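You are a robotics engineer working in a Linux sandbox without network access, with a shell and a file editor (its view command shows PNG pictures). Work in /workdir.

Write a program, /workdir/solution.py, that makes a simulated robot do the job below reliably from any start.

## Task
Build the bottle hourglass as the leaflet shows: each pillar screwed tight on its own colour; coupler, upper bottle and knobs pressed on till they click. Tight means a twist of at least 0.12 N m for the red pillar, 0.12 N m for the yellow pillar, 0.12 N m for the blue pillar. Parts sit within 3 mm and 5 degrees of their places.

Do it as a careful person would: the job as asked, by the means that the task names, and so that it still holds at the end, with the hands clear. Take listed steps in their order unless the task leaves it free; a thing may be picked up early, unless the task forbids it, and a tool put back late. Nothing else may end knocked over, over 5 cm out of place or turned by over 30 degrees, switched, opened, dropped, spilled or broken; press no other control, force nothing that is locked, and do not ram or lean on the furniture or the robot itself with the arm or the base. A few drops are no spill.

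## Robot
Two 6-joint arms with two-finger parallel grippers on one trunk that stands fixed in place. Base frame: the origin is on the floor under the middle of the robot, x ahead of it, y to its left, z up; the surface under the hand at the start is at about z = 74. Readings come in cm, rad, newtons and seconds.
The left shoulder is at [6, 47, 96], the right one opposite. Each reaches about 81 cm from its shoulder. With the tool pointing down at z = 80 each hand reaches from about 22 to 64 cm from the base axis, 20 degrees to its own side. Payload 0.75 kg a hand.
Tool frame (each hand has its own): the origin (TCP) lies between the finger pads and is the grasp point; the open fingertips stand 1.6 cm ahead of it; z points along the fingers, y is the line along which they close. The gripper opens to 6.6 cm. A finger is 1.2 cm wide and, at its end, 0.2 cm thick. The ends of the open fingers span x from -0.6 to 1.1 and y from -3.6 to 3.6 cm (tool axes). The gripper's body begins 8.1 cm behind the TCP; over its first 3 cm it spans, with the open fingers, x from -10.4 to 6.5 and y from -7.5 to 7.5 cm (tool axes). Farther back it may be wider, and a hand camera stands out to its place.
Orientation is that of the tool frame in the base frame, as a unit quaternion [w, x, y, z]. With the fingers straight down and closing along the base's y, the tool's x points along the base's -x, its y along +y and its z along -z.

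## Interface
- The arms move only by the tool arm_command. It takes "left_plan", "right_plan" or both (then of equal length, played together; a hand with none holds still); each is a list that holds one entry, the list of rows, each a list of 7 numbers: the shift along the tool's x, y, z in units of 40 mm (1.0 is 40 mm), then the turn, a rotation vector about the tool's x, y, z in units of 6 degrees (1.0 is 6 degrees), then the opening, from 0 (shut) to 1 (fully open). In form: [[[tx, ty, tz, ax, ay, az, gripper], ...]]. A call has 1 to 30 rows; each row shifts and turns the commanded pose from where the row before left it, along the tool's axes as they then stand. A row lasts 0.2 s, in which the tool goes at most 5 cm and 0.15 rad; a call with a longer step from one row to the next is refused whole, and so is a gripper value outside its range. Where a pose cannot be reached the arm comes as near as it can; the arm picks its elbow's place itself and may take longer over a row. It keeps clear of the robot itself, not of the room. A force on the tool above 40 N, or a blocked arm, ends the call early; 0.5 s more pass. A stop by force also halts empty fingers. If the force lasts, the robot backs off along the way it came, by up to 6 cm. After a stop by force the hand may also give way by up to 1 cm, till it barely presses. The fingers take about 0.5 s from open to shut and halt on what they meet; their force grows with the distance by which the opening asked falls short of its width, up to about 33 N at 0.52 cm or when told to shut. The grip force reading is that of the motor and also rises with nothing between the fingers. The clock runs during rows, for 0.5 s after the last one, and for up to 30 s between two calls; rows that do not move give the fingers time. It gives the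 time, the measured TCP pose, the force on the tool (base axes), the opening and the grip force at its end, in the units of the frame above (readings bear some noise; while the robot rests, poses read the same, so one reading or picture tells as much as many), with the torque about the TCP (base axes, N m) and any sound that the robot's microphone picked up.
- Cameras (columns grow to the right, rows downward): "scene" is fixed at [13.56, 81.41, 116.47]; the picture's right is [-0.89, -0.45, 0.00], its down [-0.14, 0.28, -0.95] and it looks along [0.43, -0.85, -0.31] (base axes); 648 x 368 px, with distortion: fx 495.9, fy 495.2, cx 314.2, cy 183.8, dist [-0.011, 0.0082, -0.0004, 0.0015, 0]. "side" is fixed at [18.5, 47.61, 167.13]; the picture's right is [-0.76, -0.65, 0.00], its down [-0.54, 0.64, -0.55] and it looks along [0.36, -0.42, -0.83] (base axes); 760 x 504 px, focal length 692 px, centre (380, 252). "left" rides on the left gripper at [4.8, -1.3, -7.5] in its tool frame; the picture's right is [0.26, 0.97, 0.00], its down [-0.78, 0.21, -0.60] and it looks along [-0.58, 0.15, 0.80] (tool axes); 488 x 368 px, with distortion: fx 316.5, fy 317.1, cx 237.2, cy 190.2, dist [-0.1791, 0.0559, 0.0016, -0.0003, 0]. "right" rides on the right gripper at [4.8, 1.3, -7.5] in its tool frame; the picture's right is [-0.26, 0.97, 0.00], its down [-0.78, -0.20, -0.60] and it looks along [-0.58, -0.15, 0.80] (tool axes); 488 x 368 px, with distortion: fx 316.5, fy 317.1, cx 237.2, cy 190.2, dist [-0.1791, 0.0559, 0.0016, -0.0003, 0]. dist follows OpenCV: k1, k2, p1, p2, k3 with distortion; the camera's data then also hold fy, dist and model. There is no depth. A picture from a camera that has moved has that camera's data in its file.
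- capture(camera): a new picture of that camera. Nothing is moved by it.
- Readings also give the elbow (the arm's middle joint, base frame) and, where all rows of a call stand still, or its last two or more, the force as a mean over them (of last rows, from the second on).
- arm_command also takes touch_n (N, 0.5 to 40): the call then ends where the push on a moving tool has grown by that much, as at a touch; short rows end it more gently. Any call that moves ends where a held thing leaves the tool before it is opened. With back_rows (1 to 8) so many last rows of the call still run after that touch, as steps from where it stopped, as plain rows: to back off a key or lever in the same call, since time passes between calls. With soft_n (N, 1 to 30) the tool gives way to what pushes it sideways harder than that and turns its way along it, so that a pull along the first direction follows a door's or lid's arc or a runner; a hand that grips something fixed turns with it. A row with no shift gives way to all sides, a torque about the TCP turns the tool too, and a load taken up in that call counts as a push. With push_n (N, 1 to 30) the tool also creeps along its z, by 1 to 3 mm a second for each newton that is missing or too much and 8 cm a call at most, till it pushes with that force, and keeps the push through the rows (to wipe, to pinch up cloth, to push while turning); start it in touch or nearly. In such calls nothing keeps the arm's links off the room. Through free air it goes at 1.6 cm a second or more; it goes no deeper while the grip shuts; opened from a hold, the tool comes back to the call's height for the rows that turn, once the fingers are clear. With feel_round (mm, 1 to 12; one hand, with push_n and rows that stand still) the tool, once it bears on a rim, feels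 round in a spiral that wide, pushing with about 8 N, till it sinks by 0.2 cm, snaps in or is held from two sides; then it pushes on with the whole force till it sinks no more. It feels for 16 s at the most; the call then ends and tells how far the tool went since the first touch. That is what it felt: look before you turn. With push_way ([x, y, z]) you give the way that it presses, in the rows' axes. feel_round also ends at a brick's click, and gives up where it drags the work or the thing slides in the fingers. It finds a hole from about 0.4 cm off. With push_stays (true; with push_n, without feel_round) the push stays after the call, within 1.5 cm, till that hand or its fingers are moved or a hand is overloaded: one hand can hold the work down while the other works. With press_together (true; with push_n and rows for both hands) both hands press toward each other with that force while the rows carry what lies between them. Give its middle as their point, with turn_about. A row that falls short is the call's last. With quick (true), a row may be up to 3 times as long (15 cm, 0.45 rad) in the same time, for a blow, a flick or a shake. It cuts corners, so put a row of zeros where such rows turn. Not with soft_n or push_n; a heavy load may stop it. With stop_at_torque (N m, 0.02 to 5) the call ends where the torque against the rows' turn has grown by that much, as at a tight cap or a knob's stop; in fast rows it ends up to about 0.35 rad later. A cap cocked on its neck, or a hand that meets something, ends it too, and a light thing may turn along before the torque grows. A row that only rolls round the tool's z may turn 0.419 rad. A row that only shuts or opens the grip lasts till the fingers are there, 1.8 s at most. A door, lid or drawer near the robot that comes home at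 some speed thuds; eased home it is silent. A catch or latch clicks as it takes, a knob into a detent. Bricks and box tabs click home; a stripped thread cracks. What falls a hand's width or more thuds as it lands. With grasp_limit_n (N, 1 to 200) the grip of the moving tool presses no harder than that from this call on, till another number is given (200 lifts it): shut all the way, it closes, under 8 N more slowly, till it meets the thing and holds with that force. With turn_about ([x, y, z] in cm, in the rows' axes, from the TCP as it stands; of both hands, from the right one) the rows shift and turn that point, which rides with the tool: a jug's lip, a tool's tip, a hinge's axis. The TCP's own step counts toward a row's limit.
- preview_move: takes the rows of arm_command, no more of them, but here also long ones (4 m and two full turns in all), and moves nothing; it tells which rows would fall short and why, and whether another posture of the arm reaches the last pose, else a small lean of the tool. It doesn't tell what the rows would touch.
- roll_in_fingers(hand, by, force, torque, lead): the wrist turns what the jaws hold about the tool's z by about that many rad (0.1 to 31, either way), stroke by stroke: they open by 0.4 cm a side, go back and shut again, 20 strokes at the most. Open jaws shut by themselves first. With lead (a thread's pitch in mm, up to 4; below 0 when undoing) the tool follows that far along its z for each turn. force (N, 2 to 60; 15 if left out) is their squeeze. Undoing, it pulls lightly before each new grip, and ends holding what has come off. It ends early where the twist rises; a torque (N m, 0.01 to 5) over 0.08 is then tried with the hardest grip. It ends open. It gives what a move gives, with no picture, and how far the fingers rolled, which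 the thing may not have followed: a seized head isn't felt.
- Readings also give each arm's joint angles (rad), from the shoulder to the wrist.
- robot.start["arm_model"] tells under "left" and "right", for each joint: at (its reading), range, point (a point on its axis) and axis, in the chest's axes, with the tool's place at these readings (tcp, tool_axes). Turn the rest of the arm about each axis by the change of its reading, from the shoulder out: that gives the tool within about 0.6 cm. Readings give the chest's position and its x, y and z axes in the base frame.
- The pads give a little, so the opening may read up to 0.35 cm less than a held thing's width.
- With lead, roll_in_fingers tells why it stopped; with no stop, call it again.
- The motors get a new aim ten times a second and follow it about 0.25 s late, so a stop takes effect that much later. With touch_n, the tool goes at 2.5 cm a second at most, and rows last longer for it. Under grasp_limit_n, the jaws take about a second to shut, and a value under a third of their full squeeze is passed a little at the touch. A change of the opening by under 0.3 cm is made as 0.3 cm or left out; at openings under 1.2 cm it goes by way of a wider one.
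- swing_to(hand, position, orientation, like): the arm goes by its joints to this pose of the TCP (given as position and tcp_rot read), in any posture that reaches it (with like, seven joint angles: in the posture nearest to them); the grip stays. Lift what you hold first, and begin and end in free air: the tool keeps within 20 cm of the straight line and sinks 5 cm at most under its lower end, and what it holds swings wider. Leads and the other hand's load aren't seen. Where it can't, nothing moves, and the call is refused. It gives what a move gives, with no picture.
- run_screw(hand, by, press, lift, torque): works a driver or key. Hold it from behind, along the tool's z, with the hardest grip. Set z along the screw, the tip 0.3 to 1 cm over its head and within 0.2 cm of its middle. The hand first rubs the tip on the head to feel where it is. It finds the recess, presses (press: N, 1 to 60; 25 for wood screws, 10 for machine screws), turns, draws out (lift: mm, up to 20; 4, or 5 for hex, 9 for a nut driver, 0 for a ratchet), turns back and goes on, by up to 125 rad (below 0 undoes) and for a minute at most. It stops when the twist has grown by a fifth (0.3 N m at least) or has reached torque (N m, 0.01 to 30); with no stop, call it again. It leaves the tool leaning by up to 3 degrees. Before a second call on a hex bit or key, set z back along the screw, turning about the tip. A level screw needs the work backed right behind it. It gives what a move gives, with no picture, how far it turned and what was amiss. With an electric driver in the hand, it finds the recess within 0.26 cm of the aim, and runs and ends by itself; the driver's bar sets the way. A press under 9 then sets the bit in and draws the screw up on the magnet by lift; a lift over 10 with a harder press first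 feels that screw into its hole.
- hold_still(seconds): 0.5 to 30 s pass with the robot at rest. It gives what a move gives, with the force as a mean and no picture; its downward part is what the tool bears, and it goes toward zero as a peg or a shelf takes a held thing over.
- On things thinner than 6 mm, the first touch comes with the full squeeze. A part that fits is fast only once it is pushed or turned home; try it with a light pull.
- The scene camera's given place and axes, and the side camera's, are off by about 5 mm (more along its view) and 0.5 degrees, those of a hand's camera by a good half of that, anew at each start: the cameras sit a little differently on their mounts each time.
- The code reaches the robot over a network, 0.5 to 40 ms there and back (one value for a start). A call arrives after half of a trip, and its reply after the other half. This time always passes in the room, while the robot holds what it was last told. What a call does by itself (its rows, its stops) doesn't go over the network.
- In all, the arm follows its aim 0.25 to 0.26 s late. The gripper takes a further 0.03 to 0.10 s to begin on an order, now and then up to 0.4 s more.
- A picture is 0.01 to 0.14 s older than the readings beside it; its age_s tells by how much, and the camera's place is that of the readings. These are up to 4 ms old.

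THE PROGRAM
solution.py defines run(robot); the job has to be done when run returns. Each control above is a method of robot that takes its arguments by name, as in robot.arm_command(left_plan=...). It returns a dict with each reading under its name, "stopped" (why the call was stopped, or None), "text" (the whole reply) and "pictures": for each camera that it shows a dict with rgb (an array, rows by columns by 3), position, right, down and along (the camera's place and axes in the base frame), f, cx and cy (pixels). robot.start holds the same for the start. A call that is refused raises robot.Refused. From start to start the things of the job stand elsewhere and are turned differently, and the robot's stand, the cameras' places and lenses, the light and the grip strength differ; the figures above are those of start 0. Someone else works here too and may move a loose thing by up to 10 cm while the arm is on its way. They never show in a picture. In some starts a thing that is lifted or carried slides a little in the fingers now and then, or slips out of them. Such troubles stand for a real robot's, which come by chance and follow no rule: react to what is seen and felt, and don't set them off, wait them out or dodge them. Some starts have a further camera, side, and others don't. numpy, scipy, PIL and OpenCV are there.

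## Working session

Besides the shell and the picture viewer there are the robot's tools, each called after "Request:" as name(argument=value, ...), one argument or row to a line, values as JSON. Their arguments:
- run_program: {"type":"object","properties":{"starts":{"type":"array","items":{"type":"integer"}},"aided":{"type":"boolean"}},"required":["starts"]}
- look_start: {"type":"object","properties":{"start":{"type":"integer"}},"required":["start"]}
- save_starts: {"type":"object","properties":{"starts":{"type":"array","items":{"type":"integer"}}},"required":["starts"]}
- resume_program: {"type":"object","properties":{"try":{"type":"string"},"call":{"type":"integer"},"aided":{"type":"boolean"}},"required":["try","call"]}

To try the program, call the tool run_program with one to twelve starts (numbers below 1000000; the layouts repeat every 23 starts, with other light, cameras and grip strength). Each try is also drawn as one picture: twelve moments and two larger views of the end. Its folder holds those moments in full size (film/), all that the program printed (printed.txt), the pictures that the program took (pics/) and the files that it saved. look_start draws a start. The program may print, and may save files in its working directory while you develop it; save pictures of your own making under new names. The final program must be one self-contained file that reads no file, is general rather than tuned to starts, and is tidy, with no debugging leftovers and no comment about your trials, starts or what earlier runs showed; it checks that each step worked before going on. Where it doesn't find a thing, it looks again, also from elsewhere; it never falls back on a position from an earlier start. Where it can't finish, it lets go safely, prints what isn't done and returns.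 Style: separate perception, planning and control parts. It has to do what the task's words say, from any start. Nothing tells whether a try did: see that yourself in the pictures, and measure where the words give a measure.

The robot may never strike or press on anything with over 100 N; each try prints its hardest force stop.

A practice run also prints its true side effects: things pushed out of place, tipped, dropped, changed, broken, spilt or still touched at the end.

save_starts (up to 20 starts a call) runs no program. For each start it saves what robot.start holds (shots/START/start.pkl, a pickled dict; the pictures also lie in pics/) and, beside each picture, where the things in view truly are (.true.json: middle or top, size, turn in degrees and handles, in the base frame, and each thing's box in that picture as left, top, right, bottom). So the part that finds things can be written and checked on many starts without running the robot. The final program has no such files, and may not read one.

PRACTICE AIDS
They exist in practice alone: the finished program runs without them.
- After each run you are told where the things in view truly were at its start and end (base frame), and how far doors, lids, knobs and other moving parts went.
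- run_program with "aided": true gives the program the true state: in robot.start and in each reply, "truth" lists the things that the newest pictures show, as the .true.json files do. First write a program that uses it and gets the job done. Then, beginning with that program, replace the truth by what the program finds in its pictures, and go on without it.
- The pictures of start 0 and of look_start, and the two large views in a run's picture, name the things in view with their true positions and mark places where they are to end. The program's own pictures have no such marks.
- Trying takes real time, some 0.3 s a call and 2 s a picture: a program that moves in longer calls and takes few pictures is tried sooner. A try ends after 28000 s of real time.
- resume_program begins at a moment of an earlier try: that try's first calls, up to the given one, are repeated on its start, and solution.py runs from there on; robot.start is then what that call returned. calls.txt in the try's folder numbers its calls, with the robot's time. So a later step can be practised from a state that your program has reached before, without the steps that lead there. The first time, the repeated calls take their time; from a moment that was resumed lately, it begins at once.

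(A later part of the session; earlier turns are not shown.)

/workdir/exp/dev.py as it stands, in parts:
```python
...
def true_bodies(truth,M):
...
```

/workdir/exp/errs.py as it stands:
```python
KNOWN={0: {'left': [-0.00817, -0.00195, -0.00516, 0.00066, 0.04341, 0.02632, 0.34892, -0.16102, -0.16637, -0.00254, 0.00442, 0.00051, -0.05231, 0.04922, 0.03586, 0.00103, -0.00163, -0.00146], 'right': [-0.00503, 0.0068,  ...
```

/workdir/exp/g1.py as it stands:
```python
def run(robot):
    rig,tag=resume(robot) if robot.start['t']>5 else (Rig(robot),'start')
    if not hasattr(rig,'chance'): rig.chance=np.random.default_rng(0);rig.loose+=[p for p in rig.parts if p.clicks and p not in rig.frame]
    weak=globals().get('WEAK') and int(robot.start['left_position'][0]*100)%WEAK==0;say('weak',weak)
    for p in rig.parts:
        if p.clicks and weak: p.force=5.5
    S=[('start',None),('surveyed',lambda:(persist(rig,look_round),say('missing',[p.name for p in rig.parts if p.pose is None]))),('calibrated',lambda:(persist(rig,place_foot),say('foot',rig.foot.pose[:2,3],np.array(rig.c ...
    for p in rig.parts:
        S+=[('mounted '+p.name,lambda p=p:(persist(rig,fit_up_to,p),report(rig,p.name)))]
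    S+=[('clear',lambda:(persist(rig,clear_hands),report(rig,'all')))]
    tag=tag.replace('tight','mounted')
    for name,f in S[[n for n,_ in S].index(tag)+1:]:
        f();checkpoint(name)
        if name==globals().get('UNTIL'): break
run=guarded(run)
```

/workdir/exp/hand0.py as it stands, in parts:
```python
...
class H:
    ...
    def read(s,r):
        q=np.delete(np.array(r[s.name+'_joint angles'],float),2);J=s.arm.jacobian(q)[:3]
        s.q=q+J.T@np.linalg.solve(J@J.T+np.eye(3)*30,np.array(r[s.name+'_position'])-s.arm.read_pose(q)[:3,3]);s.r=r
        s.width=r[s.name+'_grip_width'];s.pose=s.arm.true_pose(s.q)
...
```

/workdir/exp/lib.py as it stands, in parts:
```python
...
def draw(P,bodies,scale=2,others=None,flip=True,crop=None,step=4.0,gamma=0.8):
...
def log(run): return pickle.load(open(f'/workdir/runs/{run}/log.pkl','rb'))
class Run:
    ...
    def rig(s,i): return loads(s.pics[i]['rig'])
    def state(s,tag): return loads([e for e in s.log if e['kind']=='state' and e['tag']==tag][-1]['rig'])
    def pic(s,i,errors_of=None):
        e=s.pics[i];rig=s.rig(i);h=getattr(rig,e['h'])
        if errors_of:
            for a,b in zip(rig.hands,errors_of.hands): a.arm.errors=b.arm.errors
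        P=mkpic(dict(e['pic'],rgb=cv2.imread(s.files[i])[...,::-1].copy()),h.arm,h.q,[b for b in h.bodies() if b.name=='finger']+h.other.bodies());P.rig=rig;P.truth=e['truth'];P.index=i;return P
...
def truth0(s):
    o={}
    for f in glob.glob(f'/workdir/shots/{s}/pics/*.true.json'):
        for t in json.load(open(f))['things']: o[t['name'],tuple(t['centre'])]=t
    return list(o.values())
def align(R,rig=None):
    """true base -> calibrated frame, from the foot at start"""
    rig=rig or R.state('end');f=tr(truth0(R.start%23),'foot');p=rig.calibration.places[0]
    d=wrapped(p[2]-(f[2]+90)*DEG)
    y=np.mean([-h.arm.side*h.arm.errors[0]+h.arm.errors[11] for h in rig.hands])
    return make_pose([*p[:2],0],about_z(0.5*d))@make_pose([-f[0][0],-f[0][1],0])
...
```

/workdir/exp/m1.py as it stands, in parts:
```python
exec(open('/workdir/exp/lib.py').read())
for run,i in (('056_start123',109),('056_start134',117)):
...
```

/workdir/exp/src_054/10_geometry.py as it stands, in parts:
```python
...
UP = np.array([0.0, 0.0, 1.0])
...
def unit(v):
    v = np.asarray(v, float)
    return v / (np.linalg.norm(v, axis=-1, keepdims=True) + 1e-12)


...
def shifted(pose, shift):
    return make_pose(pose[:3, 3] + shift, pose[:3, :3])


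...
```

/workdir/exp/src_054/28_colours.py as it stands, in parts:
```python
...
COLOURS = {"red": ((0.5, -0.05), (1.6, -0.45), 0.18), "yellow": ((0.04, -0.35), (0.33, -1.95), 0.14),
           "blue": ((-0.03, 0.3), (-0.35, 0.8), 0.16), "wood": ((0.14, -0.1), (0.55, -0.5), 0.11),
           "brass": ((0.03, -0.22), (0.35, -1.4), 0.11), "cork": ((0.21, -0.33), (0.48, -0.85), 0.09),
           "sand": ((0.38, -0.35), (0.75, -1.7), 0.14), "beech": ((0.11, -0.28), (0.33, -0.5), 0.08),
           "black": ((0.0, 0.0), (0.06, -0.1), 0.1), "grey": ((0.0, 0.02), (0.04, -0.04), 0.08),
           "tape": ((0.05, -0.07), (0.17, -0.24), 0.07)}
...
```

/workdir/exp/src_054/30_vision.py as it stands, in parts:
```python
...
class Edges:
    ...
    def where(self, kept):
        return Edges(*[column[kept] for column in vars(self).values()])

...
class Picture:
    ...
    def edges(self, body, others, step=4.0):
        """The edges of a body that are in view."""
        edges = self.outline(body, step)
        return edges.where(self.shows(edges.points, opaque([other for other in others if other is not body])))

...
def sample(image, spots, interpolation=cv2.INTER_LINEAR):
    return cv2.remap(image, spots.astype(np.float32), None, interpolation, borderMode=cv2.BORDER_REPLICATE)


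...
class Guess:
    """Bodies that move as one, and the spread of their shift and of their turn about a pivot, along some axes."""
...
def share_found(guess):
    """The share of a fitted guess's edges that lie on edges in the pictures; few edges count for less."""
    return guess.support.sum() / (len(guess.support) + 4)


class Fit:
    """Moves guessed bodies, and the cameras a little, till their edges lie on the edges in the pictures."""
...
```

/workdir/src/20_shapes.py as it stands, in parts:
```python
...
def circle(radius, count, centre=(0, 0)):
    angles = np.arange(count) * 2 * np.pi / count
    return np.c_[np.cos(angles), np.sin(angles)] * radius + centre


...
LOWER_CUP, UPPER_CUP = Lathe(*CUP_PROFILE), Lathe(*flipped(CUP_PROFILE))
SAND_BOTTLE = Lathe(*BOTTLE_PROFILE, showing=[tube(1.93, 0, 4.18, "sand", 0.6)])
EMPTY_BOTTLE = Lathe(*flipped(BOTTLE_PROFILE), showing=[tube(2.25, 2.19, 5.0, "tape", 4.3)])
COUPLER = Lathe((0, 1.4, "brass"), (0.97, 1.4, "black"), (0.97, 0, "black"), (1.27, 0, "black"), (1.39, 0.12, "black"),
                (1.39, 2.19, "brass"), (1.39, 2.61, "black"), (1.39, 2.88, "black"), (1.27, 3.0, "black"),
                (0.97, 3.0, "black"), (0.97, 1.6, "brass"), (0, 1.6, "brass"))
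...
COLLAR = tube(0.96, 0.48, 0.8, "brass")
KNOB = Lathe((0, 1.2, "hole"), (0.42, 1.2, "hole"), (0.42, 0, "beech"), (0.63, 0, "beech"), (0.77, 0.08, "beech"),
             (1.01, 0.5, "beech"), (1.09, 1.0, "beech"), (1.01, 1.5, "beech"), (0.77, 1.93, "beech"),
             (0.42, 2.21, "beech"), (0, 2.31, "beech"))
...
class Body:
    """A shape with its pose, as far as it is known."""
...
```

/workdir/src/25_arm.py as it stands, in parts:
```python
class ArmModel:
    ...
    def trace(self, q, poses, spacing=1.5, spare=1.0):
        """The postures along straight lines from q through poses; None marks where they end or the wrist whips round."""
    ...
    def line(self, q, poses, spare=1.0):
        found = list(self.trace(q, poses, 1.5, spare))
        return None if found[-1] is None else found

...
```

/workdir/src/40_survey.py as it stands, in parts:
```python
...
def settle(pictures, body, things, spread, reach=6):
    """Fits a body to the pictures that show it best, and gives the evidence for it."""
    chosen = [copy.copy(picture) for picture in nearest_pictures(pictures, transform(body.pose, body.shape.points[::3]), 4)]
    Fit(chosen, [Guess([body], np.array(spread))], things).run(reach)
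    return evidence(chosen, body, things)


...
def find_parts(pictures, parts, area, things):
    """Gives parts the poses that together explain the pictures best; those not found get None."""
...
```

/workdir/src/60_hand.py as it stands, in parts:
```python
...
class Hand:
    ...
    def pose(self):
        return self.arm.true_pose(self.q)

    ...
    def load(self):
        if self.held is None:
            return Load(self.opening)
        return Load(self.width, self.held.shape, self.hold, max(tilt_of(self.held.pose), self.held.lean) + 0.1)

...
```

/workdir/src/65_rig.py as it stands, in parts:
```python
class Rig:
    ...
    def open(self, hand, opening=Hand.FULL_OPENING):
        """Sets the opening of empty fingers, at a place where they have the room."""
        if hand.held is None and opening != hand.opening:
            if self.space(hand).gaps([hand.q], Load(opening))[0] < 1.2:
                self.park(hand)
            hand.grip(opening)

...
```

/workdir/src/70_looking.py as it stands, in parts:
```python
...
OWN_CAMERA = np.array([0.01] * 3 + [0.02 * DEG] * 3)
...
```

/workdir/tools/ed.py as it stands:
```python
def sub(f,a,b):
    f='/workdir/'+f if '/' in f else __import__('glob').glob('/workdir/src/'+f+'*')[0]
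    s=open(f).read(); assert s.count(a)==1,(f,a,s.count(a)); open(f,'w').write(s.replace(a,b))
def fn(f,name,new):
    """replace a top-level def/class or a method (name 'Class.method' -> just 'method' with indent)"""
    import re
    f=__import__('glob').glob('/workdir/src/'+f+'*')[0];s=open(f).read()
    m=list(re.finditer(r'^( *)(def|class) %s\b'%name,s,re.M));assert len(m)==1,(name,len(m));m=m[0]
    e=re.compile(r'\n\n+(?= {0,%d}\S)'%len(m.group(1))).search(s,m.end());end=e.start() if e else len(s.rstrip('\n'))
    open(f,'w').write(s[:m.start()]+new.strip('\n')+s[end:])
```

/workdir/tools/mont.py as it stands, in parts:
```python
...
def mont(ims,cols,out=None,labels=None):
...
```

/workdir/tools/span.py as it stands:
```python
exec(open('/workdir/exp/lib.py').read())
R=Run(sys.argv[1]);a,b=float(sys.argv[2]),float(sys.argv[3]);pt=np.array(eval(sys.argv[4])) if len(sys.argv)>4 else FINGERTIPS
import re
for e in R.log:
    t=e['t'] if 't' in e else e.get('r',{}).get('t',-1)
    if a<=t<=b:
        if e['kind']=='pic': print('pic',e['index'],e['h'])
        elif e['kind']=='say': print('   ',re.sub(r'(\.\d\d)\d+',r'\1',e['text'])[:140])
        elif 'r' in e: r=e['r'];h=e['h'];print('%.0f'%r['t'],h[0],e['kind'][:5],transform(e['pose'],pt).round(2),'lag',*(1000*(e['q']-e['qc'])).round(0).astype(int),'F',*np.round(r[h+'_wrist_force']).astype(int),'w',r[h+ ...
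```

View /workdir/v/a.png

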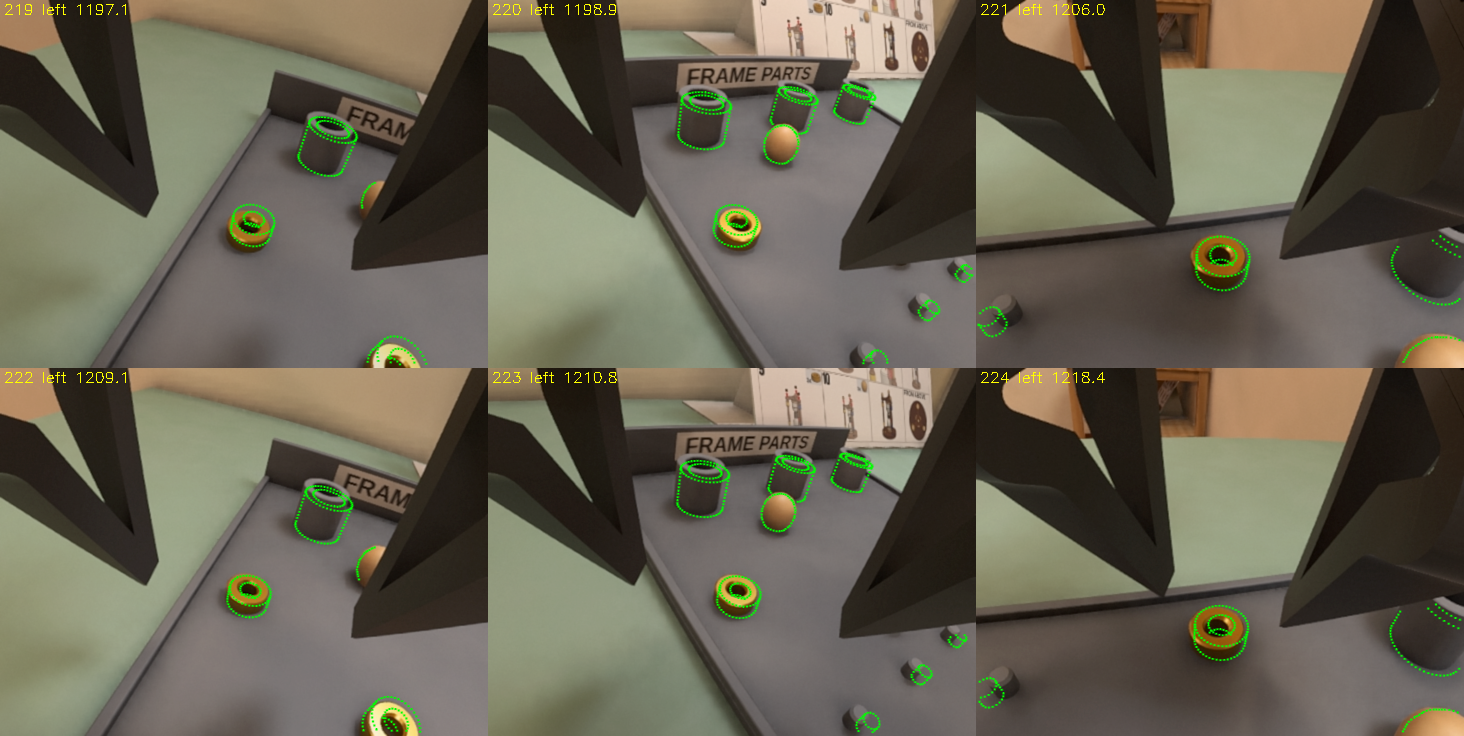

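```bash
cd /workdir; cat src/28_colours.py src/30_vision.py
```

```text
# Each material's colours, from pale to deep, as log(red / green) and log(blue / green), and their scatter.
COLOURS = {"red": ((0.5, -0.05), (1.6, -0.45), 0.18), "yellow": ((0.04, -0.35), (0.33, -1.95), 0.14),
           "blue": ((-0.03, 0.3), (-0.35, 0.8), 0.16), "wood": ((0.14, -0.1), (0.55, -0.5), 0.11),
           "brass": ((0.03, -0.22), (0.35, -1.4), 0.11), "cork": ((0.21, -0.33), (0.48, -0.85), 0.09),
           "sand": ((0.38, -0.35), (0.75, -1.7), 0.14), "beech": ((0.11, -0.28), (0.33, -0.5), 0.08),
           "black": ((0.0, 0.0), (0.06, -0.1), 0.1), "grey": ((0.0, 0.02), (0.04, -0.04), 0.08),
           "tape": ((0.05, -0.07), (0.17, -0.24), 0.07)}
# By how much, at least, the log of the brightness lies under that of the picture as a whole.
DARKNESS = {"black": 0.15}
DULL = ("wood", "black", "glass")


# ======================================================================================
# Perception
# ======================================================================================

@dataclass
class Edges:
    """Points on the edges of a shape, each with a second point along its edge and a third on its face."""

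    points: np.ndarray
    ahead: np.ndarray
    inside: np.ndarray
    materials: np.ndarray

    @staticmethod
    def of(points, along, inward, material):
        return Edges(points, points + 0.02 * unit(along), points + 0.02 * unit(inward), np.full(len(points), material))

    @staticmethod
    def joined(pieces):
        return Edges(*[np.concatenate(column) for column in zip(*[vars(p).values() for p in pieces])])

    def where(self, kept):
        return Edges(*[column[kept] for column in vars(self).values()])

    def moved(self, pose):
        return Edges(transform(pose, self.points), transform(pose, self.ahead), transform(pose, self.inside), self.materials)


def lathe_edges(shape, eye, spacing):
    """The rims, paint borders and side contours of a turned shape, as seen from an eye in its frame."""
    corners, pieces = shape.profile, []
    steps = np.roll(corners, -1, axis=0) - corners
    normals = unit(steps[:, ::-1] * [1, -1])
    for k, (radius, height) in enumerate(corners):
        material, before = shape.materials[k], shape.materials[k - 1]
        if radius > 0:
            outward = at_height(circle(1, int(2 * np.pi * radius / spacing) + 6), 0)
            points, along = outward * radius + height * UP, np.cross(UP, outward)
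            seen = [np.sum((eye - points) * (outward * r + z * UP), axis=1) > 0 for r, z in normals[[k - 1, k]]]
            bend = normals[k - 1] @ steps[k] / np.linalg.norm(steps[k])
            marked = seen[0] & seen[1] & (material != before or normals[k - 1] @ normals[k] < 0.7)
            faces = (before, -steps[k - 1]), (material, steps[k])
            for side, (face, (r, z)) in enumerate(faces):
                kept = seen[side] & ~seen[1 - side] & (bend < 0) | marked & (side == (before in DULL))
                pieces.append(Edges.of(points, along, outward * r + z * UP, face).where(kept))
        if normals[k, 0] > 0.2:
            count = int(np.linalg.norm(steps[k]) / spacing) + 1
            r, z = (corners[k] + np.outer((np.arange(count) + 0.5) / count, steps[k])).T
            cosine = (r - normals[k, 1] / normals[k, 0] * (eye[2] - z)) / max(np.hypot(*eye[:2]), 1e-6)
            for way in (1, -1):
                angles = heading(eye) + way * np.arccos(np.clip(cosine, -1, 1))
                outward = np.c_[np.cos(angles), np.sin(angles), 0 * angles]
                pieces.append(Edges.of(outward * r[:, None] + np.outer(z, UP), outward * steps[k, 0] + steps[k, 1] * UP,
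                                       -outward * normals[k, 0] - normals[k, 1] * UP, material).where(abs(cosine) < 0.97))
    return Edges.joined(pieces)


def plate_edges(shape, eye, spacing):
    """The outline of a plate and the holes and paint spots on the face that an eye in its frame sees."""
    near, far = (shape.height, 0) if eye[2] > shape.height / 2 else (0, shape.height)
    rim = along_polyline(np.vstack([shape.corners, shape.corners[:1]]), 1.5 * spacing)
    middles, along = (rim[1:] + rim[:-1]) / 2, at_height(np.diff(rim, axis=0), 0)
    inward = np.cross(UP, along)
    facing = np.sum((eye - at_height(middles, far)) * inward, axis=1) < 0
    pieces = [Edges.of(at_height(middles, near), along, inward, shape.material),
              Edges.of(at_height(middles, far), along, 0 * along + (near - far) * UP, shape.material).where(facing)]
    for radius, centre, material in [(*hole, "hole") for hole in shape.holes] + shape.spots:
        outward = at_height(circle(1, int(2 * np.pi * radius / spacing) + 6), 0)
        pieces.append(Edges.of(outward * radius + [*centre, near], np.cross(UP, outward), -outward, material))
    return Edges.joined(pieces)


def hidden(points, eyes, bodies, margin):
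    """Which points are hidden from their eyes, found by stepping along the lines of sight."""
    rays = eyes - points
    lengths = np.linalg.norm(rays, axis=1)
    rays, covered = rays / lengths[:, None], np.zeros(len(points), bool)
    for body in bodies:
        into = inverse(body.pose)
        starts, ways = transform(into, points), rays @ into[:3, :3].T + 1e-9
        bounds = np.array([body.shape.points.min(0) - 0.3, body.shape.points.max(0) + 0.3])
        crossings = np.sort((bounds[:, None] - starts) / ways, axis=0)
        first, last = np.maximum(crossings[0].max(1), 0.2), np.minimum(crossings[1].min(1), lengths - 2)
        rows = np.flatnonzero((first < last) & ~covered)
        if len(rows):
            travel = np.linspace(first[rows], last[rows], 8 + 2 * int((last - first)[rows].max()))
            distances = body.shape.distance(starts[rows] + travel[..., None] * ways[rows])
            covered[rows] = np.any(distances < np.minimum(margin, 0.25 * travel - 0.1), axis=0)
    return covered


def colour_likeness(rgb, material):
    """How like a material each pixel's colour is, from 0 to 255."""
    pale, deep, scatter = COLOURS[material]
    red, green, blue = cv2.split(np.log(rgb + 8))
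    u, v, (du, dv) = red - green - pale[0], blue - green - pale[1], np.subtract(deep, pale).tolist()
    share = np.clip((u * du + v * dv) / (du * du + dv * dv), 0, 1)
    misfit = ((u - share * du) ** 2 + (v - share * dv) ** 2) / scatter ** 2
    if material in DARKNESS:
        misfit += (np.maximum(green - np.median(green[::8, ::8]) + DARKNESS[material], 0) / 0.25) ** 2
    return (255 * np.exp(-misfit / 2)).astype(np.uint8)


class Picture:
    """A picture with its camera, and the pieces of the robot that may be in the way."""

    def __init__(self, data, arm, q, robot_bodies):
        self.arm, self.q, self.given, self.robot_bodies = arm, q, camera_pose(data), robot_bodies
        self.camera, self.maps = arm.true_camera(q, self.given), {}
        self.focal = np.array([data["f"], data.get("fy", data["f"])])
        self.centre = np.array([data["cx"], data["cy"]])
        self.distortion = np.array(data.get("dist", np.zeros(5)), float)
        self.size = np.array(data["rgb"].shape[1::-1])
        self.rgb = cv2.GaussianBlur(data["rgb"].astype(np.float32), (0, 0), 0.7)
        dx, dy = [cv2.Sobel(self.rgb, cv2.CV_32F, *order, scale=1 / 8) for order in ((1, 0), (0, 1))]
        self.slopes = np.dstack([(dx * dx).sum(2), 2 * (dx * dy).sum(2), (dy * dy).sum(2)])

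    def project(self, points, camera=None):
        """Pixels of points; those far out of view come to lie outside the picture."""
        seen = transform(inverse(self.camera if camera is None else camera), points)
        flat = np.clip(seen[..., :2] / np.maximum(seen[..., 2:], 0.01), -1.4, 1.4)
        k1, k2, p1, p2, k3 = self.distortion
        x, y = flat[..., 0], flat[..., 1]
        r = x * x + y * y
        skew = np.stack([2 * p1 * x * y + p2 * (r + 2 * x * x), p1 * (r + 2 * y * y) + 2 * p2 * x * y], axis=-1)
        return (flat * (1 + r * (k1 + r * (k2 + r * k3)))[..., None] + skew) * self.focal + self.centre

    def on_level(self, pixels, height):
        """The points at a height that are seen at these pixels."""
        matrix = np.array([[self.focal[0], 0, self.centre[0]], [0, self.focal[1], self.centre[1]], [0, 0, 1]])
        flat = cv2.undistortPoints(np.asarray(pixels, float).reshape(-1, 1, 2), matrix, self.distortion)[:, 0]
        rays = at_height(flat, 1) @ self.camera[:3, :3].T
        return self.camera[:3, 3] + rays * (height - self.camera[2, 3]) / np.minimum(rays[:, 2:], -0.01)

    def within(self, pixels, border=3):
        return np.all((pixels > border) & (pixels < self.size - border), axis=-1)

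    def shows(self, points, others=()):
        shown = self.within(self.project(points))
        shown[shown] = ~hidden(points[shown], self.camera[:3, 3], [*self.robot_bodies, *others], 0.15)
        return shown

    def outline(self, body, step):
        """The edges that a body turns to the camera, about `step` pixels apart."""
        eye = transform(inverse(body.pose), self.camera[:3, 3])
        spacing = step * np.linalg.norm(self.camera[:3, 3] - body.middle) / self.focal[0]
        edges = Edges.joined([(lathe_edges if isinstance(look, Lathe) else plate_edges)(look, eye, spacing)
                              for look in body.shape.looks]).moved(body.pose)
        return edges.where(~hidden(edges.points, self.camera[:3, 3], opaque([body]), -0.07))

    def edges(self, body, others, step=4.0):
        """The edges of a body that are in view."""
        edges = self.outline(body, step)
        return edges.where(self.shows(edges.points, opaque([other for other in others if other is not body])))

    def trace(self, edges):
        """The pixels of edges, and their normals in the picture, pointing off their faces."""
        pixels = self.project(edges.points)
        normals = unit(self.project(edges.ahead) - pixels)[:, ::-1] * [1, -1]
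        return pixels, normals * np.where(np.sum(normals * (self.project(edges.inside) - pixels), axis=1) > 0, -1, 1)[:, None]

    def fits(self, edges, normals, spots):
        """How well each edge, with its normal, suits the picture at each of a row of pixels."""
        slopes, (x, y) = sample(self.slopes, spots), normals.T[..., None].astype(np.float32)
        across = slopes[..., 0] * (1.7 * x * x - 0.7) + slopes[..., 1] * (1.7 * x * y) + slopes[..., 2] * (1.7 * y * y - 0.7)
        strength = np.sqrt(np.maximum(across, 0))
        return strength / (strength + 5) * self.likeness(edges.materials, spots - 1.5 * normals[:, None])

    def vote(self, edges, reach):
        """The shift in pixels, up to `reach`, at which the edges fit the picture best."""
        pixels, normals = self.trace(edges)
        ticks = np.arange(-int(reach), int(reach) + 1) * 1.0
        shifts = np.stack(np.meshgrid(ticks, ticks), axis=-1).reshape(-1, 2)
        scores = self.fits(edges, normals, pixels[:, None] + shifts).mean(0)
        return shifts[np.argmax(scores * (1 - 0.15 * np.sum(shifts ** 2, axis=1) / max(reach, 1) ** 2))]

    def likeness(self, materials, spots):
        """How well the colours at some pixels suit the materials, one material for each row of them."""
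        found = np.ones(spots.shape[:2], np.float32)
        for material in set(materials) & set(COLOURS):
            found[materials == material] = 0.2 + 0.8 / 255 * sample(self.map(material), spots[materials == material])
        return found

    def map(self, material):
        if material not in self.maps:
            self.maps[material] = colour_likeness(self.rgb, material)
        return self.maps[material]

    def free_view(self):
        """A mask of the pixels that the camera's own fingers leave free."""
        if "free" not in self.maps:
            mask = self.maps["free"] = np.pad(np.ones(self.size[::-1] - 8, np.uint8), 4)
            for body in self.robot_bodies:
                points = transform(body.pose, body.shape.points)
                if body.name == "finger" and np.linalg.norm(body.pose[:3, 3] - self.camera[:3, 3]) < 12:
                    cv2.fillConvexPoly(mask, cv2.convexHull(self.project(points).astype(np.int32)), 0)
        return self.maps["free"]

    def match(self, edges, reach, shift=(0, 0)):
        """For each edge, the offset along its normal to the step in colour that suits it best, and a weight."""
        pixels, normals = self.trace(edges)
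        ticks = np.arange(-np.ceil(reach) - 1, np.ceil(reach) + 1.1, 0.5)
        spots = (pixels + shift)[:, None] + ticks[:, None] * normals[:, None]
        colours = sum(sample(self.rgb, spots + side * normals[:, None, ::-1] * [1, -1], cv2.INTER_CUBIC)
                      for side in (-1, 0, 1)) / 3
        slopes = np.linalg.norm(colours[:, 2:] - colours[:, :-2], axis=2)
        before, slope, after = slopes[:, :-2], slopes[:, 1:-1], slopes[:, 2:]
        weights = ((slope >= before) & (slope > after) & (slope > 2)) * slope / (slope + 6)
        weights *= self.likeness(edges.materials, spots[:, 2:-2] - 1.5 * normals[:, None])
        best = np.arange(len(pixels)), np.argmax(weights * np.exp(-0.7 * (ticks[2:-2] / reach) ** 2), axis=1)
        finer = 0.25 * (before - after)[best] / np.minimum((before - 2 * slope + after)[best], -1e-6)
        return ticks[2:-2][best[1]] + np.clip(finer, -0.3, 0.3) + normals @ shift, weights[best]


def sample(image, spots, interpolation=cv2.INTER_LINEAR):
    return cv2.remap(image, spots.astype(np.float32), None, interpolation, borderMode=cv2.BORDER_REPLICATE)


def opaque(bodies):
    return [Body(body.name, look, body.pose) for body in bodies for look in body.shape.looks if not look.clear]


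STILL = np.full(6, 1e-4)


@dataclass
class Guess:
    """Bodies that move as one, and the spread of their shift and of their turn about a pivot, along some axes."""

    bodies: list
    spread: np.ndarray
    pivot: np.ndarray = None
    axes: np.ndarray = field(default_factory=lambda: np.eye(3))
    support: np.ndarray = None


def share_found(guess):
    """The share of a fitted guess's edges that lie on edges in the pictures; few edges count for less."""
    return guess.support.sum() / (len(guess.support) + 4)


class Fit:
    """Moves guessed bodies, and the cameras a little, till their edges lie on the edges in the pictures."""

    CAMERA_SPREAD = np.array([0.12] * 3 + [0.2 * DEG] * 3)
    BANDS = (3.5, 3.0, 2.5, 2.0, 2.0)
    EDGE_NOISE = 0.5

    def __init__(self, pictures, guesses, others=(), camera_spread=CAMERA_SPREAD):
        self.pictures, self.guesses = pictures, guesses
        self.others = list({*others, *[body for guess in guesses for body in guess.bodies]})
        self.pivots = [guess.bodies[0].middle if guess.pivot is None else guess.pivot for guess in guesses]
        self.pivots += [picture.camera[:3, 3] for picture in pictures]
        scales = [np.kron(np.eye(2), guess.axes) / guess.spread for guess in guesses]
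        cameras = np.broadcast_to(camera_spread, (len(pictures), 6))
        self.prior = block_diag(*[scale @ scale.T for scale in scales], np.diag(cameras.ravel() ** -2))
        self.changes = np.zeros((len(self.pivots), 6))
        self.leeway = [np.linalg.norm(guess.spread[:3]) + 0.2 for guess in guesses]

    def run(self, reach=28):
        """Each guess is first searched for, up to `reach` pixels off; with none it is only refined."""
        for stage, band in list(enumerate(self.BANDS))[0 if reach else 3:]:
            pairs = []
            for (i, guess), (k, picture) in itertools.product(enumerate(self.guesses), enumerate(self.pictures)):
                edges = Edges.joined([picture.edges(body, self.others) for body in guess.bodies])
                if len(edges.points) < 8:
                    continue
                scale = picture.focal[0] / np.linalg.norm(edges.points.mean(0) - picture.camera[:3, 3])
                shift = np.zeros(2) if stage else picture.vote(edges, min(1.3 * self.leeway[i] * scale + 2, reach))
                pixels, normals = picture.trace(edges)
                offsets, weights = picture.match(edges, band, shift)
                pairs.append([i, k, edges.points, normals, np.sum(pixels * normals, axis=1) + offsets, weights])
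            for softness in (band / 2 if stage else 8, band / 2, band / 3):
                misses = self.improve(pairs, softness)
        for i, guess in enumerate(self.guesses):
            fits = [np.minimum(pair[5] / 0.5, 1) / (1 + miss ** 4) for pair, miss in zip(pairs, misses) if pair[0] == i]
            guess.support = np.concatenate(fits + [np.zeros(0)])
        return self

    def improve(self, pairs, softness):
        """One Gauss-Newton step; it gives each edge's miss in pixels."""
        normal, gradient, misses = self.prior.copy(), self.prior @ self.changes.ravel(), []
        for i, k, points, normals, targets, weights in pairs:
            picture, j = self.pictures[k], len(self.guesses) + k
            offsets = np.sum(picture.project(points + 0.01 * np.eye(4, 3)[:, None]) * normals, axis=2)
            slopes, miss = (offsets[:3] - offsets[3]).T / 0.01, offsets[3] - targets
            jacobian = np.zeros((len(points), *self.changes.shape))
            jacobian[:, i] = np.c_[slopes, np.cross(points - self.pivots[i], slopes)]
            jacobian[:, j] = -np.c_[slopes, np.cross(points - self.pivots[j], slopes)]
            jacobian = jacobian.reshape(len(points), -1)
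            weighted = jacobian.T * weights / (1 + (miss / softness) ** 2) ** 2 / self.EDGE_NOISE ** 2
            normal, gradient = normal + weighted @ jacobian, gradient + weighted @ miss
            misses.append(miss)
        self.covariance = np.linalg.inv(normal)
        steps = -(self.covariance @ gradient).reshape(-1, 6)
        motions = [make_pose(pivot) @ small_pose(step) @ make_pose(-pivot) for pivot, step in zip(self.pivots, steps)]
        for guess, motion in zip(self.guesses, motions):
            for body in guess.bodies:
                body.pose = motion @ body.pose
        for picture, motion in zip(self.pictures, motions[len(self.guesses):]):
            picture.camera = motion @ picture.camera
        for pair in pairs:
            pair[2] = transform(motions[pair[0]], pair[2])
        self.changes, self.pivots = self.changes + steps, self.pivots + steps[:, :3]
        return misses
```

```bash
cd /workdir; cat > exp/m2.py <<'E'
exec(open('/workdir/exp/lib.py').read())
rows=[]
for d in sorted(glob.glob('/workdir/runs/05[56]*')):
    R=Run(os.path.basename(d));last=[]
    for e in R.log:
        if e['kind']=='pic': last.append(e['index'])
        if e['kind']=='say' and (e['text'].startswith('took') or 'no longer where' in e['text'] and e['text'].startswith('RETRY')):
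            took=e['text'].startswith('took')
            for i in last[-2:] if took else last[-1:]:
                P=R.pic(i);rig=P.rig
                part=[p for p in rig.parts if p.name in e['text']]
                if not part: continue
                part=part[0];p0=part.pose.copy();out=[]
                for off in (0,1):
                    part.pose=shifted(p0,off*2.5*unit(np.cross(UP,p0[:3,3]-P.camera[:3,3])))
                    g=Guess([part],np.array([0.4,0.4,0.12,0.01,0.01,0.02]))
                    for reach in (28,2): Fit([P],[g],rig.things,OWN_CAMERA).run(reach)
                    out.append(share_found(g))
                    if not off:
                        E=P.edges(part,rig.things);E=E.where(E.materials=='brass');col=None
                        if 'collar' in part.name and len(E.points)>10:
                            px,n=P.trace(E);c=np.log(sample(P.rgb,(px-2*n)[None])[0]+8);col=np.c_[c[:,0]-c[:,1],c[:,2]-c[:,1]]
                    if off and np.linalg.norm((part.pose-p0)[:3,3])<0.6: out[1]=np.nan
                rows.append((R.name,i,part.name.split(' on ')[0].split()[-1],took,*out,col))
pickle.dump(rows,open('/workdir/exp/m2.pkl','wb'))
for n in dict.fromkeys(r[2] for r in rows):
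    a=np.array([r[4:6] for r in rows if r[2]==n and r[3]]);print(n,len(a),'true',np.percentile(a[:,0],[0,5,25,50]),'chance',np.nanpercentile(a[:,1],[50,90,100]))
print([(r[0][-3:],r[1],r[2],round(float(r[4]),2)) for r in rows if not r[3]])
import matplotlib;matplotlib.use('Agg');import matplotlib.pyplot as plt
for r in rows:
    if r[6] is not None: plt.plot(*r[6].T,'.',ms=1.5 if r[3] else 4)
plt.plot([.03,.35],[-.22,-1.4],'k');plt.savefig('/workdir/v/a.png',dpi=80)
E
time python exp/m2.py
```

```text
pillar 176 true [0. 0. 0. 0.] chance [0.02 0.26 0.44]
cup 40 true [0.37 0.5  0.61 0.67] chance [0.3  0.37 0.47]
bottle 42 true [0.44 0.64 0.68 0.73] chance [0.3  0.73 0.94]
coupler 36 true [0.35 0.4  0.51 0.75] chance [0.29 0.45 0.54]
yoke 16 true [0.83 0.84 0.85 0.86] chance [0.3  0.37 0.39]
[('107', 152, 'cup', 0.03), ('119', 165, 'coupler', 0.0), ('119', 221, 'pillar', 0.0), ('119', 224, 'pillar', 0.0), ('119', 227, 'pillar', 0.0), ('119', 230, 'pillar', 0.0), ('119', 233, 'pillar', 0.0), ('119', 236, 'pillar', 0.0), ('127', 142, 'coupler', 0.35), ('127', 147, 'coupler', 0.35), ('127', 152, 'coupler', 0.35), ('127', 172, 'coupler', 0.34)]Traceback (most recent call last):
  File "/workdir/exp/m2.py", line 29, in <module>
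    import matplotlib;matplotlib.use('Agg');import matplotlib.pyplot as plt
    ^^^^^^^^^^^^^^^^^
ModuleNotFoundError: No module named 'matplotlib'

real	1m43.632s
user	1m39.558s
sys	0m2.661s
```

```bash
cd /workdir; python - <<'E'
s=open('exp/m2.py').read()
s=s.replace("part=part[0];","part=max(part,key=lambda p:len(p.name));").replace("part.name.split(' on ')[0].split()[-1]","(part.name.split(' on ')[0] if 'pillar' not in part.name[:14] else 'pillar')")
s=s[:s.index('import matplotlib')]+'''
im=np.full((500,500,3),255,np.uint8);f=lambda u,v:(int(100+u*300),int(20-v*200))
for r in rows:
    if r[6] is not None:
        for u,v in r[6]: cv2.circle(im,f(u,v),1,(255,0,0) if r[3] else (0,0,255),-1)
cv2.line(im,f(.03,-.22),f(.35,-1.4),(0,200,0),2)
for u in (0,.5,1): cv2.line(im,f(u,0),f(u,-3),(0,0,0))
for v in (0,-1,-2): cv2.line(im,f(-1,v),f(2,v),(0,0,0))
cv2.imwrite('/workdir/v/a.png',im)
'''
open('exp/m2.py','w').write(s)
E
time python exp/m2.py
```

```text
pillar 80 true [0.76 0.79 0.81 0.83] chance [0.23 0.3  0.44]
lower cup 24 true [0.37 0.47 0.58 0.62] chance [0.33 0.42 0.47]
sand bottle 26 true [0.44 0.54 0.68 0.73] chance [0.48 0.9  0.94]
coupler 36 true [0.35 0.4  0.51 0.75] chance [0.29 0.45 0.54]
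empty bottle 16 true [0.63 0.66 0.67 0.72] chance [0.27 0.3  0.33]
upper cup 16 true [0.69 0.71 0.74 0.76] chance [0.28 0.32 0.33]
yoke 16 true [0.83 0.84 0.85 0.86] chance [0.3  0.37 0.39]
collar 46 true [0.49 0.58 0.65 0.67] chance [0.21 0.29 0.36]
knob 50 true [0.73 0.76 0.81 0.83] chance [0.18 0.28 0.39]
[('107', 152, 'upper cup', 0.03), ('119', 165, 'coupler', 0.0), ('119', 221, 'collar', 0.33), ('119', 224, 'collar', 0.34), ('119', 227, 'collar', 0.32), ('119', 230, 'collar', 0.34), ('119', 233, 'collar', 0.33), ('119', 236, 'collar', 0.33), ('127', 142, 'coupler', 0.35), ('127', 147, 'coupler', 0.35), ('127', 152, 'coupler', 0.35), ('127', 172, 'coupler', 0.34)]
real	1m48.717s
user	1m42.922s
sys	0m2.866s
```

View /workdir/v/a.png

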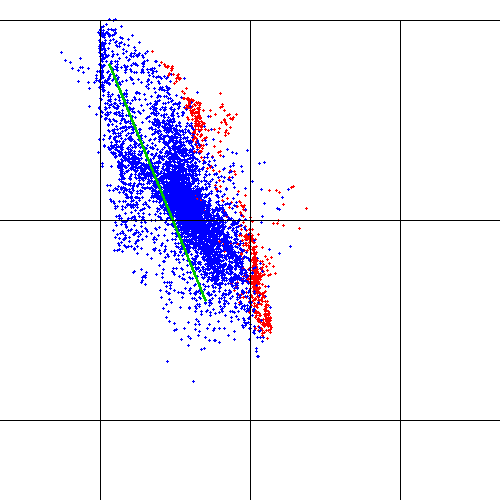

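```bash
cd /workdir; python tools/span.py 056_start119 780 925 | grep -v -E "swing|rows" | tr '\n' ';' | tr -s ' ' | cut -c1-2500; python - <<'E'
exec(open('/workdir/exp/lib.py').read())
R=Run('056_start119')
ims=[];L=[]
for i in (146,147,148,150,153,154,157,158,159,161,163,165):
    P=R.pic(i);c=P.rig.parts[5]
    nx=R.rig(i+1) 
    ims.append(draw(P,[c],3,P.rig.things,crop=(c.middle,3.2,330)));L.append(f"{i} {R.pics[i]['h']} {R.pics[i]['t']}")
mont(ims,4,'/workdir/v/a.png',L)
E
```

```text
 took coupler 2.62 2.6 27 0.59; SETBACK the right arm refused a move: it found no way there; nothing moved;pic 148 right; find_in_fingers 0.49; sight [(288, 0.81), (167, 0.49)]; bring [ 0.4 -0.41 -0.09 0.08 0.05 0. ];pic 149 left;pic 150 left;pic 151 right; find_in_fingers 0.46; sight [(1794, 0.7), (450, 0.76), (400, 0.46)];pic 152 left;pic 153 left;pic 154 right; find_in_fingers 0.41; sight [(1697, 0.7), (433, 0.74), (410, 0.41)]; land [-0.12 0.07 0. ] 0.17; land [-0.12 0.08 0. ] 0.37; land [-0.08 -0.04 0. ] 0.28; enter [0. 0. 0.] [-0.07 0.14 0.07]; stir [ 0.2 0.06 -0. ] [-7.1 -6.7 8.5];pic 155 left;pic 156 left;pic 157 right; find_in_fingers 0.39; sight [(1788, 0.67), (428, 0.73), (421, 0.4)]; land [0.01 0.17 0. ] 0.55; land [-0.06 -0.04 0. ] 0.45; enter [-0.04 -0.01 -0. ] [-0.09 0.05 -0.03]; stir [ 0.12 0.01 -0.13] [ -6.9 -10.1 10. ];pic 158 left;pic 159 left;pic 160 right; find_in_fingers 0.33; sight [(1802, 0.64), (355, 0.79), (413, 0.34)]; RETRY the coupler is not seen over its seat; SETBACK the right arm refused a move: it found no way there; nothing moved;pic 161 right; sight [(100, 0.65), (175, 0.54)]; bring [ 0.78 -0.11 -0.35 -0.04 0.02 0. ]; SETBACK the right arm refused a move: it found no way there; nothing moved;pic 162 right; find_in_fingers 0.48; sight [(281, 0.79),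 (236, 0.46)]; bring [ 0.02 -0.14 0.06 -0.13 -0.07 -0. ]; SETBACK the right arm refused a move: it found no way there; nothing moved; RETRY the coupler cannot be seated as it is held;pic 163 right;pic 164 right;pic 165 right; RETRY the coupler is no longer where it was;
```

View /workdir/v/a.png

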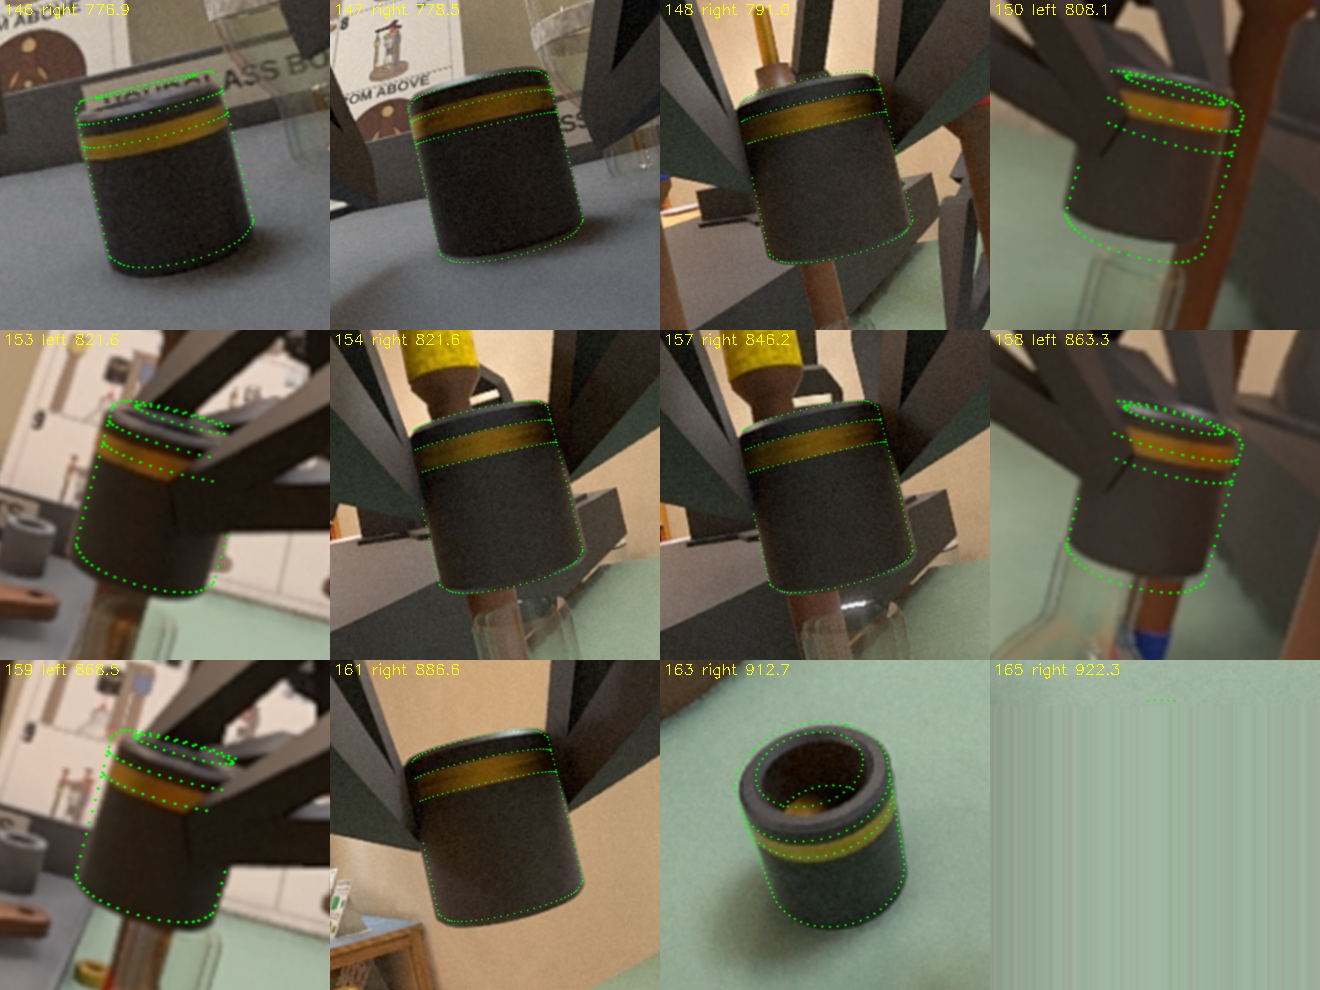

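```bash
cd /workdir; cat > exp/m3.py <<'E'
exec(open('/workdir/exp/lib.py').read())
out={}
for d in sorted(glob.glob('/workdir/runs/05[56]*')):
    R=Run(os.path.basename(d))
    for i in range(44,len(R.pics)-1,2):
        P=R.pic(i);rig=P.rig
        g=np.log(P.rgb[::8,::8,1]+8);lev=np.percentile(g,[50,75])
        for b in rig.things:
            if isinstance(b.shape,Convex) or b.name=='stand' or np.linalg.norm(b.middle-P.camera[:3,3])>22: continue
            if b.shape not in (COUPLER,LOWER_CUP,UPPER_CUP,KNOB,COLLAR,SAND_BOTTLE,EMPTY_BOTTLE): continue
            E=P.edges(b,rig.things)
            if len(E.points)<25: continue
            C=copy.copy(P);gs=Guess([b],np.array([.2,.2,.2,.02,.02,.02]));Fit([C],[gs],rig.things,OWN_CAMERA).run(16)
            if share_found(gs)<0.3: continue
            E=P.edges(b,rig.things,8)
            if len(E.points)<3: continue
            px,n=P.trace(E);c=np.log(sample(P.rgb,(px-2*n)[None])[0]+8)
            for m in set(E.materials):
                k=E.materials==m;out.setdefault(m,[]).append(np.c_[c[k,0]-c[k,1],c[k,2]-c[k,1],c[k,1]-lev[0],c[k,1]-lev[1],c[k,1],np.full(k.sum(),R.start)])
pickle.dump({m:np.vstack(v) for m,v in out.items()},open('/workdir/exp/m3.pkl','wb'))
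E
time python exp/m3.py; cat > exp/m4.py <<'E'
exec(open('/workdir/exp/lib.py').read())
D=pickle.load(open('/workdir/exp/m3.pkl','rb'));ims=[];L=[]
for m in ('black','brass','cork','beech','sand','tape'):
    a=D[m];H=np.histogram2d(-a[:,1],a[:,0],bins=(100,70),range=((-.4,2.1),(-.5,1.25)))[0];H=np.log1p(H)/np.log1p(H.max())
    im=cv2.cvtColor(cv2.resize((255-255*H).astype(np.uint8),None,fx=3,fy=3,interpolation=0),cv2.COLOR_GRAY2BGR);f=lambda u,v:(int((u+.5)*120),int((.4-v)*120))
    p,q,s=COLOURS[m];cv2.line(im,f(*p),f(*q),(0,0,255),1);[cv2.circle(im,f(*x),int(s*120),(0,0,255),1) for x in (p,q)]
    for u in (0,.5): cv2.line(im,f(u,1),f(u,-3),(255,0,0))
    for v in (0,-1): cv2.line(im,f(-1,v),f(2,v),(255,0,0))
    ims.append(im);L.append(m)
mont(ims,6,'/workdir/v/a.png',L)
a=D['black'];print([np.percentile(a[:,k],[25,50,75,90]) for k in (2,3,4)])
E
python exp/m4.py
```

```text
[array([-0.72, -0.37, -0.07,  0.18]), array([-1.3 , -1.  , -0.71, -0.44]), array([3.7 , 3.99, 4.3 , 4.57])]
real	2m52.405s
user	2m47.620s
sys	0m1.526s
```

View /workdir/v/a.png

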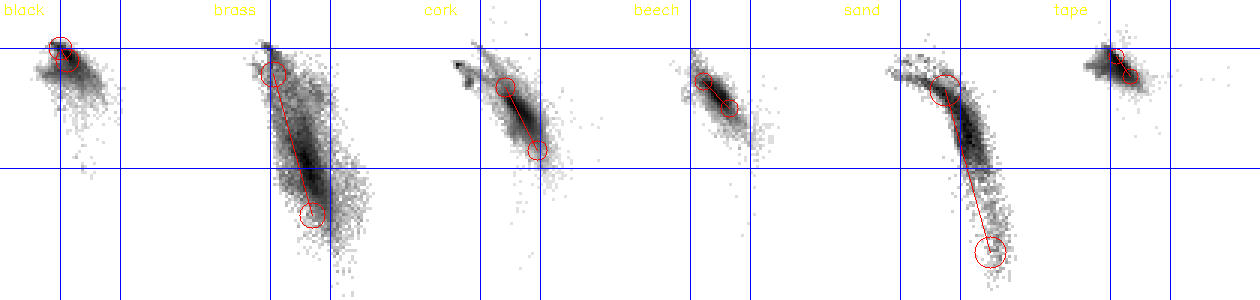

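```bash
cd /workdir; cat > exp/m5.py <<'E'
# survey regression on recorded runs
exec(open('/workdir/exp/lib.py').read())
for d in sorted(glob.glob('/workdir/runs/'+sys.argv[1])):
    R=Run(os.path.basename(d));t=[e for e in R.log if e['kind']=='state' and e['tag']=='surveyed'][0]['t'];S=R.state('surveyed')
    hs=[p['h'][0] for p in R.pics if p['t']<=t];k=''.join(hs).index('rl')+1
    T=true_bodies(truth0(R.start%23),align(R,S));out=[]
    for h in S.hands:
        P=[R.pic(i) for i in range(k,len(hs)) if hs[i]==h.name[0]][:9];side=h.arm.side
        parts=[p for p in S.parts if p.side==side]
        for p in parts: p.pose=None
        find_parts(P,parts,[(31,71),sorted((2*side,50*side))],S.things)
        for p in parts:
            if p.pose is None: out.append(p.name+' MISSING');continue
            e=min([np.linalg.norm(b.middle-p.middle) for b in T if b.shape is p.shape or {b.shape,p.shape}=={LOWER_CUP,UPPER_CUP}] or [99]);ev=settle(P,Body('',p.shape,p.pose),[b for b in S.things if b is not p],[.1,.1,.1,.01,.01,.01])
            if e>1.3: out.append('%s WRONG %.1f (%.2f)'%(p.name,e,ev))
            elif p.shape in(COUPLER,COLLAR): out.append('%s %.2f'%(p.name[:3],ev))
    print(R.name,*out,flush=True)
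E
cp -r src exp/src_056
(time python exp/m5.py '05[56]*' > v/old.txt) 2>&1 | grep real &
sleep 8
python - <<'E'
exec(open('/workdir/tools/ed.py').read())
sub('28','"brass": ((0.03, -0.22), (0.35, -1.4), 0.11)','"brass": ((0.07, -0.3), (0.45, -1.45), 0.135)')
sub('28','"sand": ((0.38, -0.35), (0.75, -1.7), 0.14)','"sand": ((0.42, -0.35), (0.83, -1.7), 0.14)')
sub('28','"black": ((0.0, 0.0), (0.06, -0.1), 0.1)','"black": ((0.0, -0.02), (0.17, -0.21), 0.12)')
sub('28','"tape": ((0.05, -0.07), (0.17, -0.24), 0.07)','"tape": ((0.02, -0.06), (0.17, -0.24), 0.08)')
sub('28','''lies under that of the picture as a whole.
DARKNESS = {"black": 0.15}''','''lies under that of the picture's brighter quarter.
DARKNESS = {"black": 0.55}''')
sub('30','np.median(green[::8, ::8])','np.percentile(green[::8, ::8], 75)')
E
python exp/m5.py '05[56]*' > v/new.txt; wait; paste -d'\n' v/old.txt v/new.txt
```

```text
real	4m39.420s
055_start101 col 0.75 col 0.72 col 0.64 cou 0.55
055_start101 col 0.77 col 0.76 col 0.53 cou 0.57
055_start102 col 0.79 col 0.72 col 0.58 cou 0.61
055_start102 col 0.78 col 0.71 col 0.48 cou 0.63
055_start103 col 0.70 col 0.61 col 0.73 cou 0.59
055_start103 col 0.74 col 0.50 collar on the blue pillar MISSING cou 0.59
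055_start105 col 0.72 col 0.70 col 0.68 coupler WRONG 9.4 (0.51)
055_start105 col 0.67 col 0.77 col 0.65 cou 0.56
055_start106 col 0.71 col 0.69 col 0.58 cou 0.58
055_start106 col 0.75 col 0.65 col 0.53 cou 0.62
055_start107 col 0.68 col 0.70 col 0.68 cou 0.56
055_start107 col 0.78 col 0.77 col 0.58 cou 0.58
056_start115 col 0.75 col 0.66 col 0.60 cou 0.56
056_start115 col 0.78 col 0.66 col 0.56 cou 0.61
056_start117 col 0.70 col 0.61 col 0.55 cou 0.57
056_start117 col 0.64 col 0.51 collar on the blue pillar MISSING cou 0.60
056_start118 col 0.70 col 0.66 col 0.64 coupler WRONG 11.3 (0.52)
056_start118 col 0.69 col 0.65 col 0.61 cou 0.56
056_start119 col 0.63 col 0.58 col 0.64 cou 0.57
056_start119 col 0.75 col 0.71 col 0.57 cou 0.59
056_start123 col 0.71 col 0.69 col 0.62 coupler WRONG 27.0 (0.52)
056_start123 col 0.76 col 0.73 col 0.55 cou 0.66
056_start127 col 0.71 col 0.72 col 0.68 cou 0.45
056_start127 col 0.73 col 0.60 col 0.57 cou 0.53
056_start134 col 0.76 col 0.60 col 0.64 cou 0.58
056_start134 col 0.79 col 0.54 col 0.58 cou 0.61
056_start136 col 0.70 col 0.68 col 0.52 cou 0.58
056_start136 col 0.78 col 0.60 collar on the blue pillar MISSING cou 0.59
```

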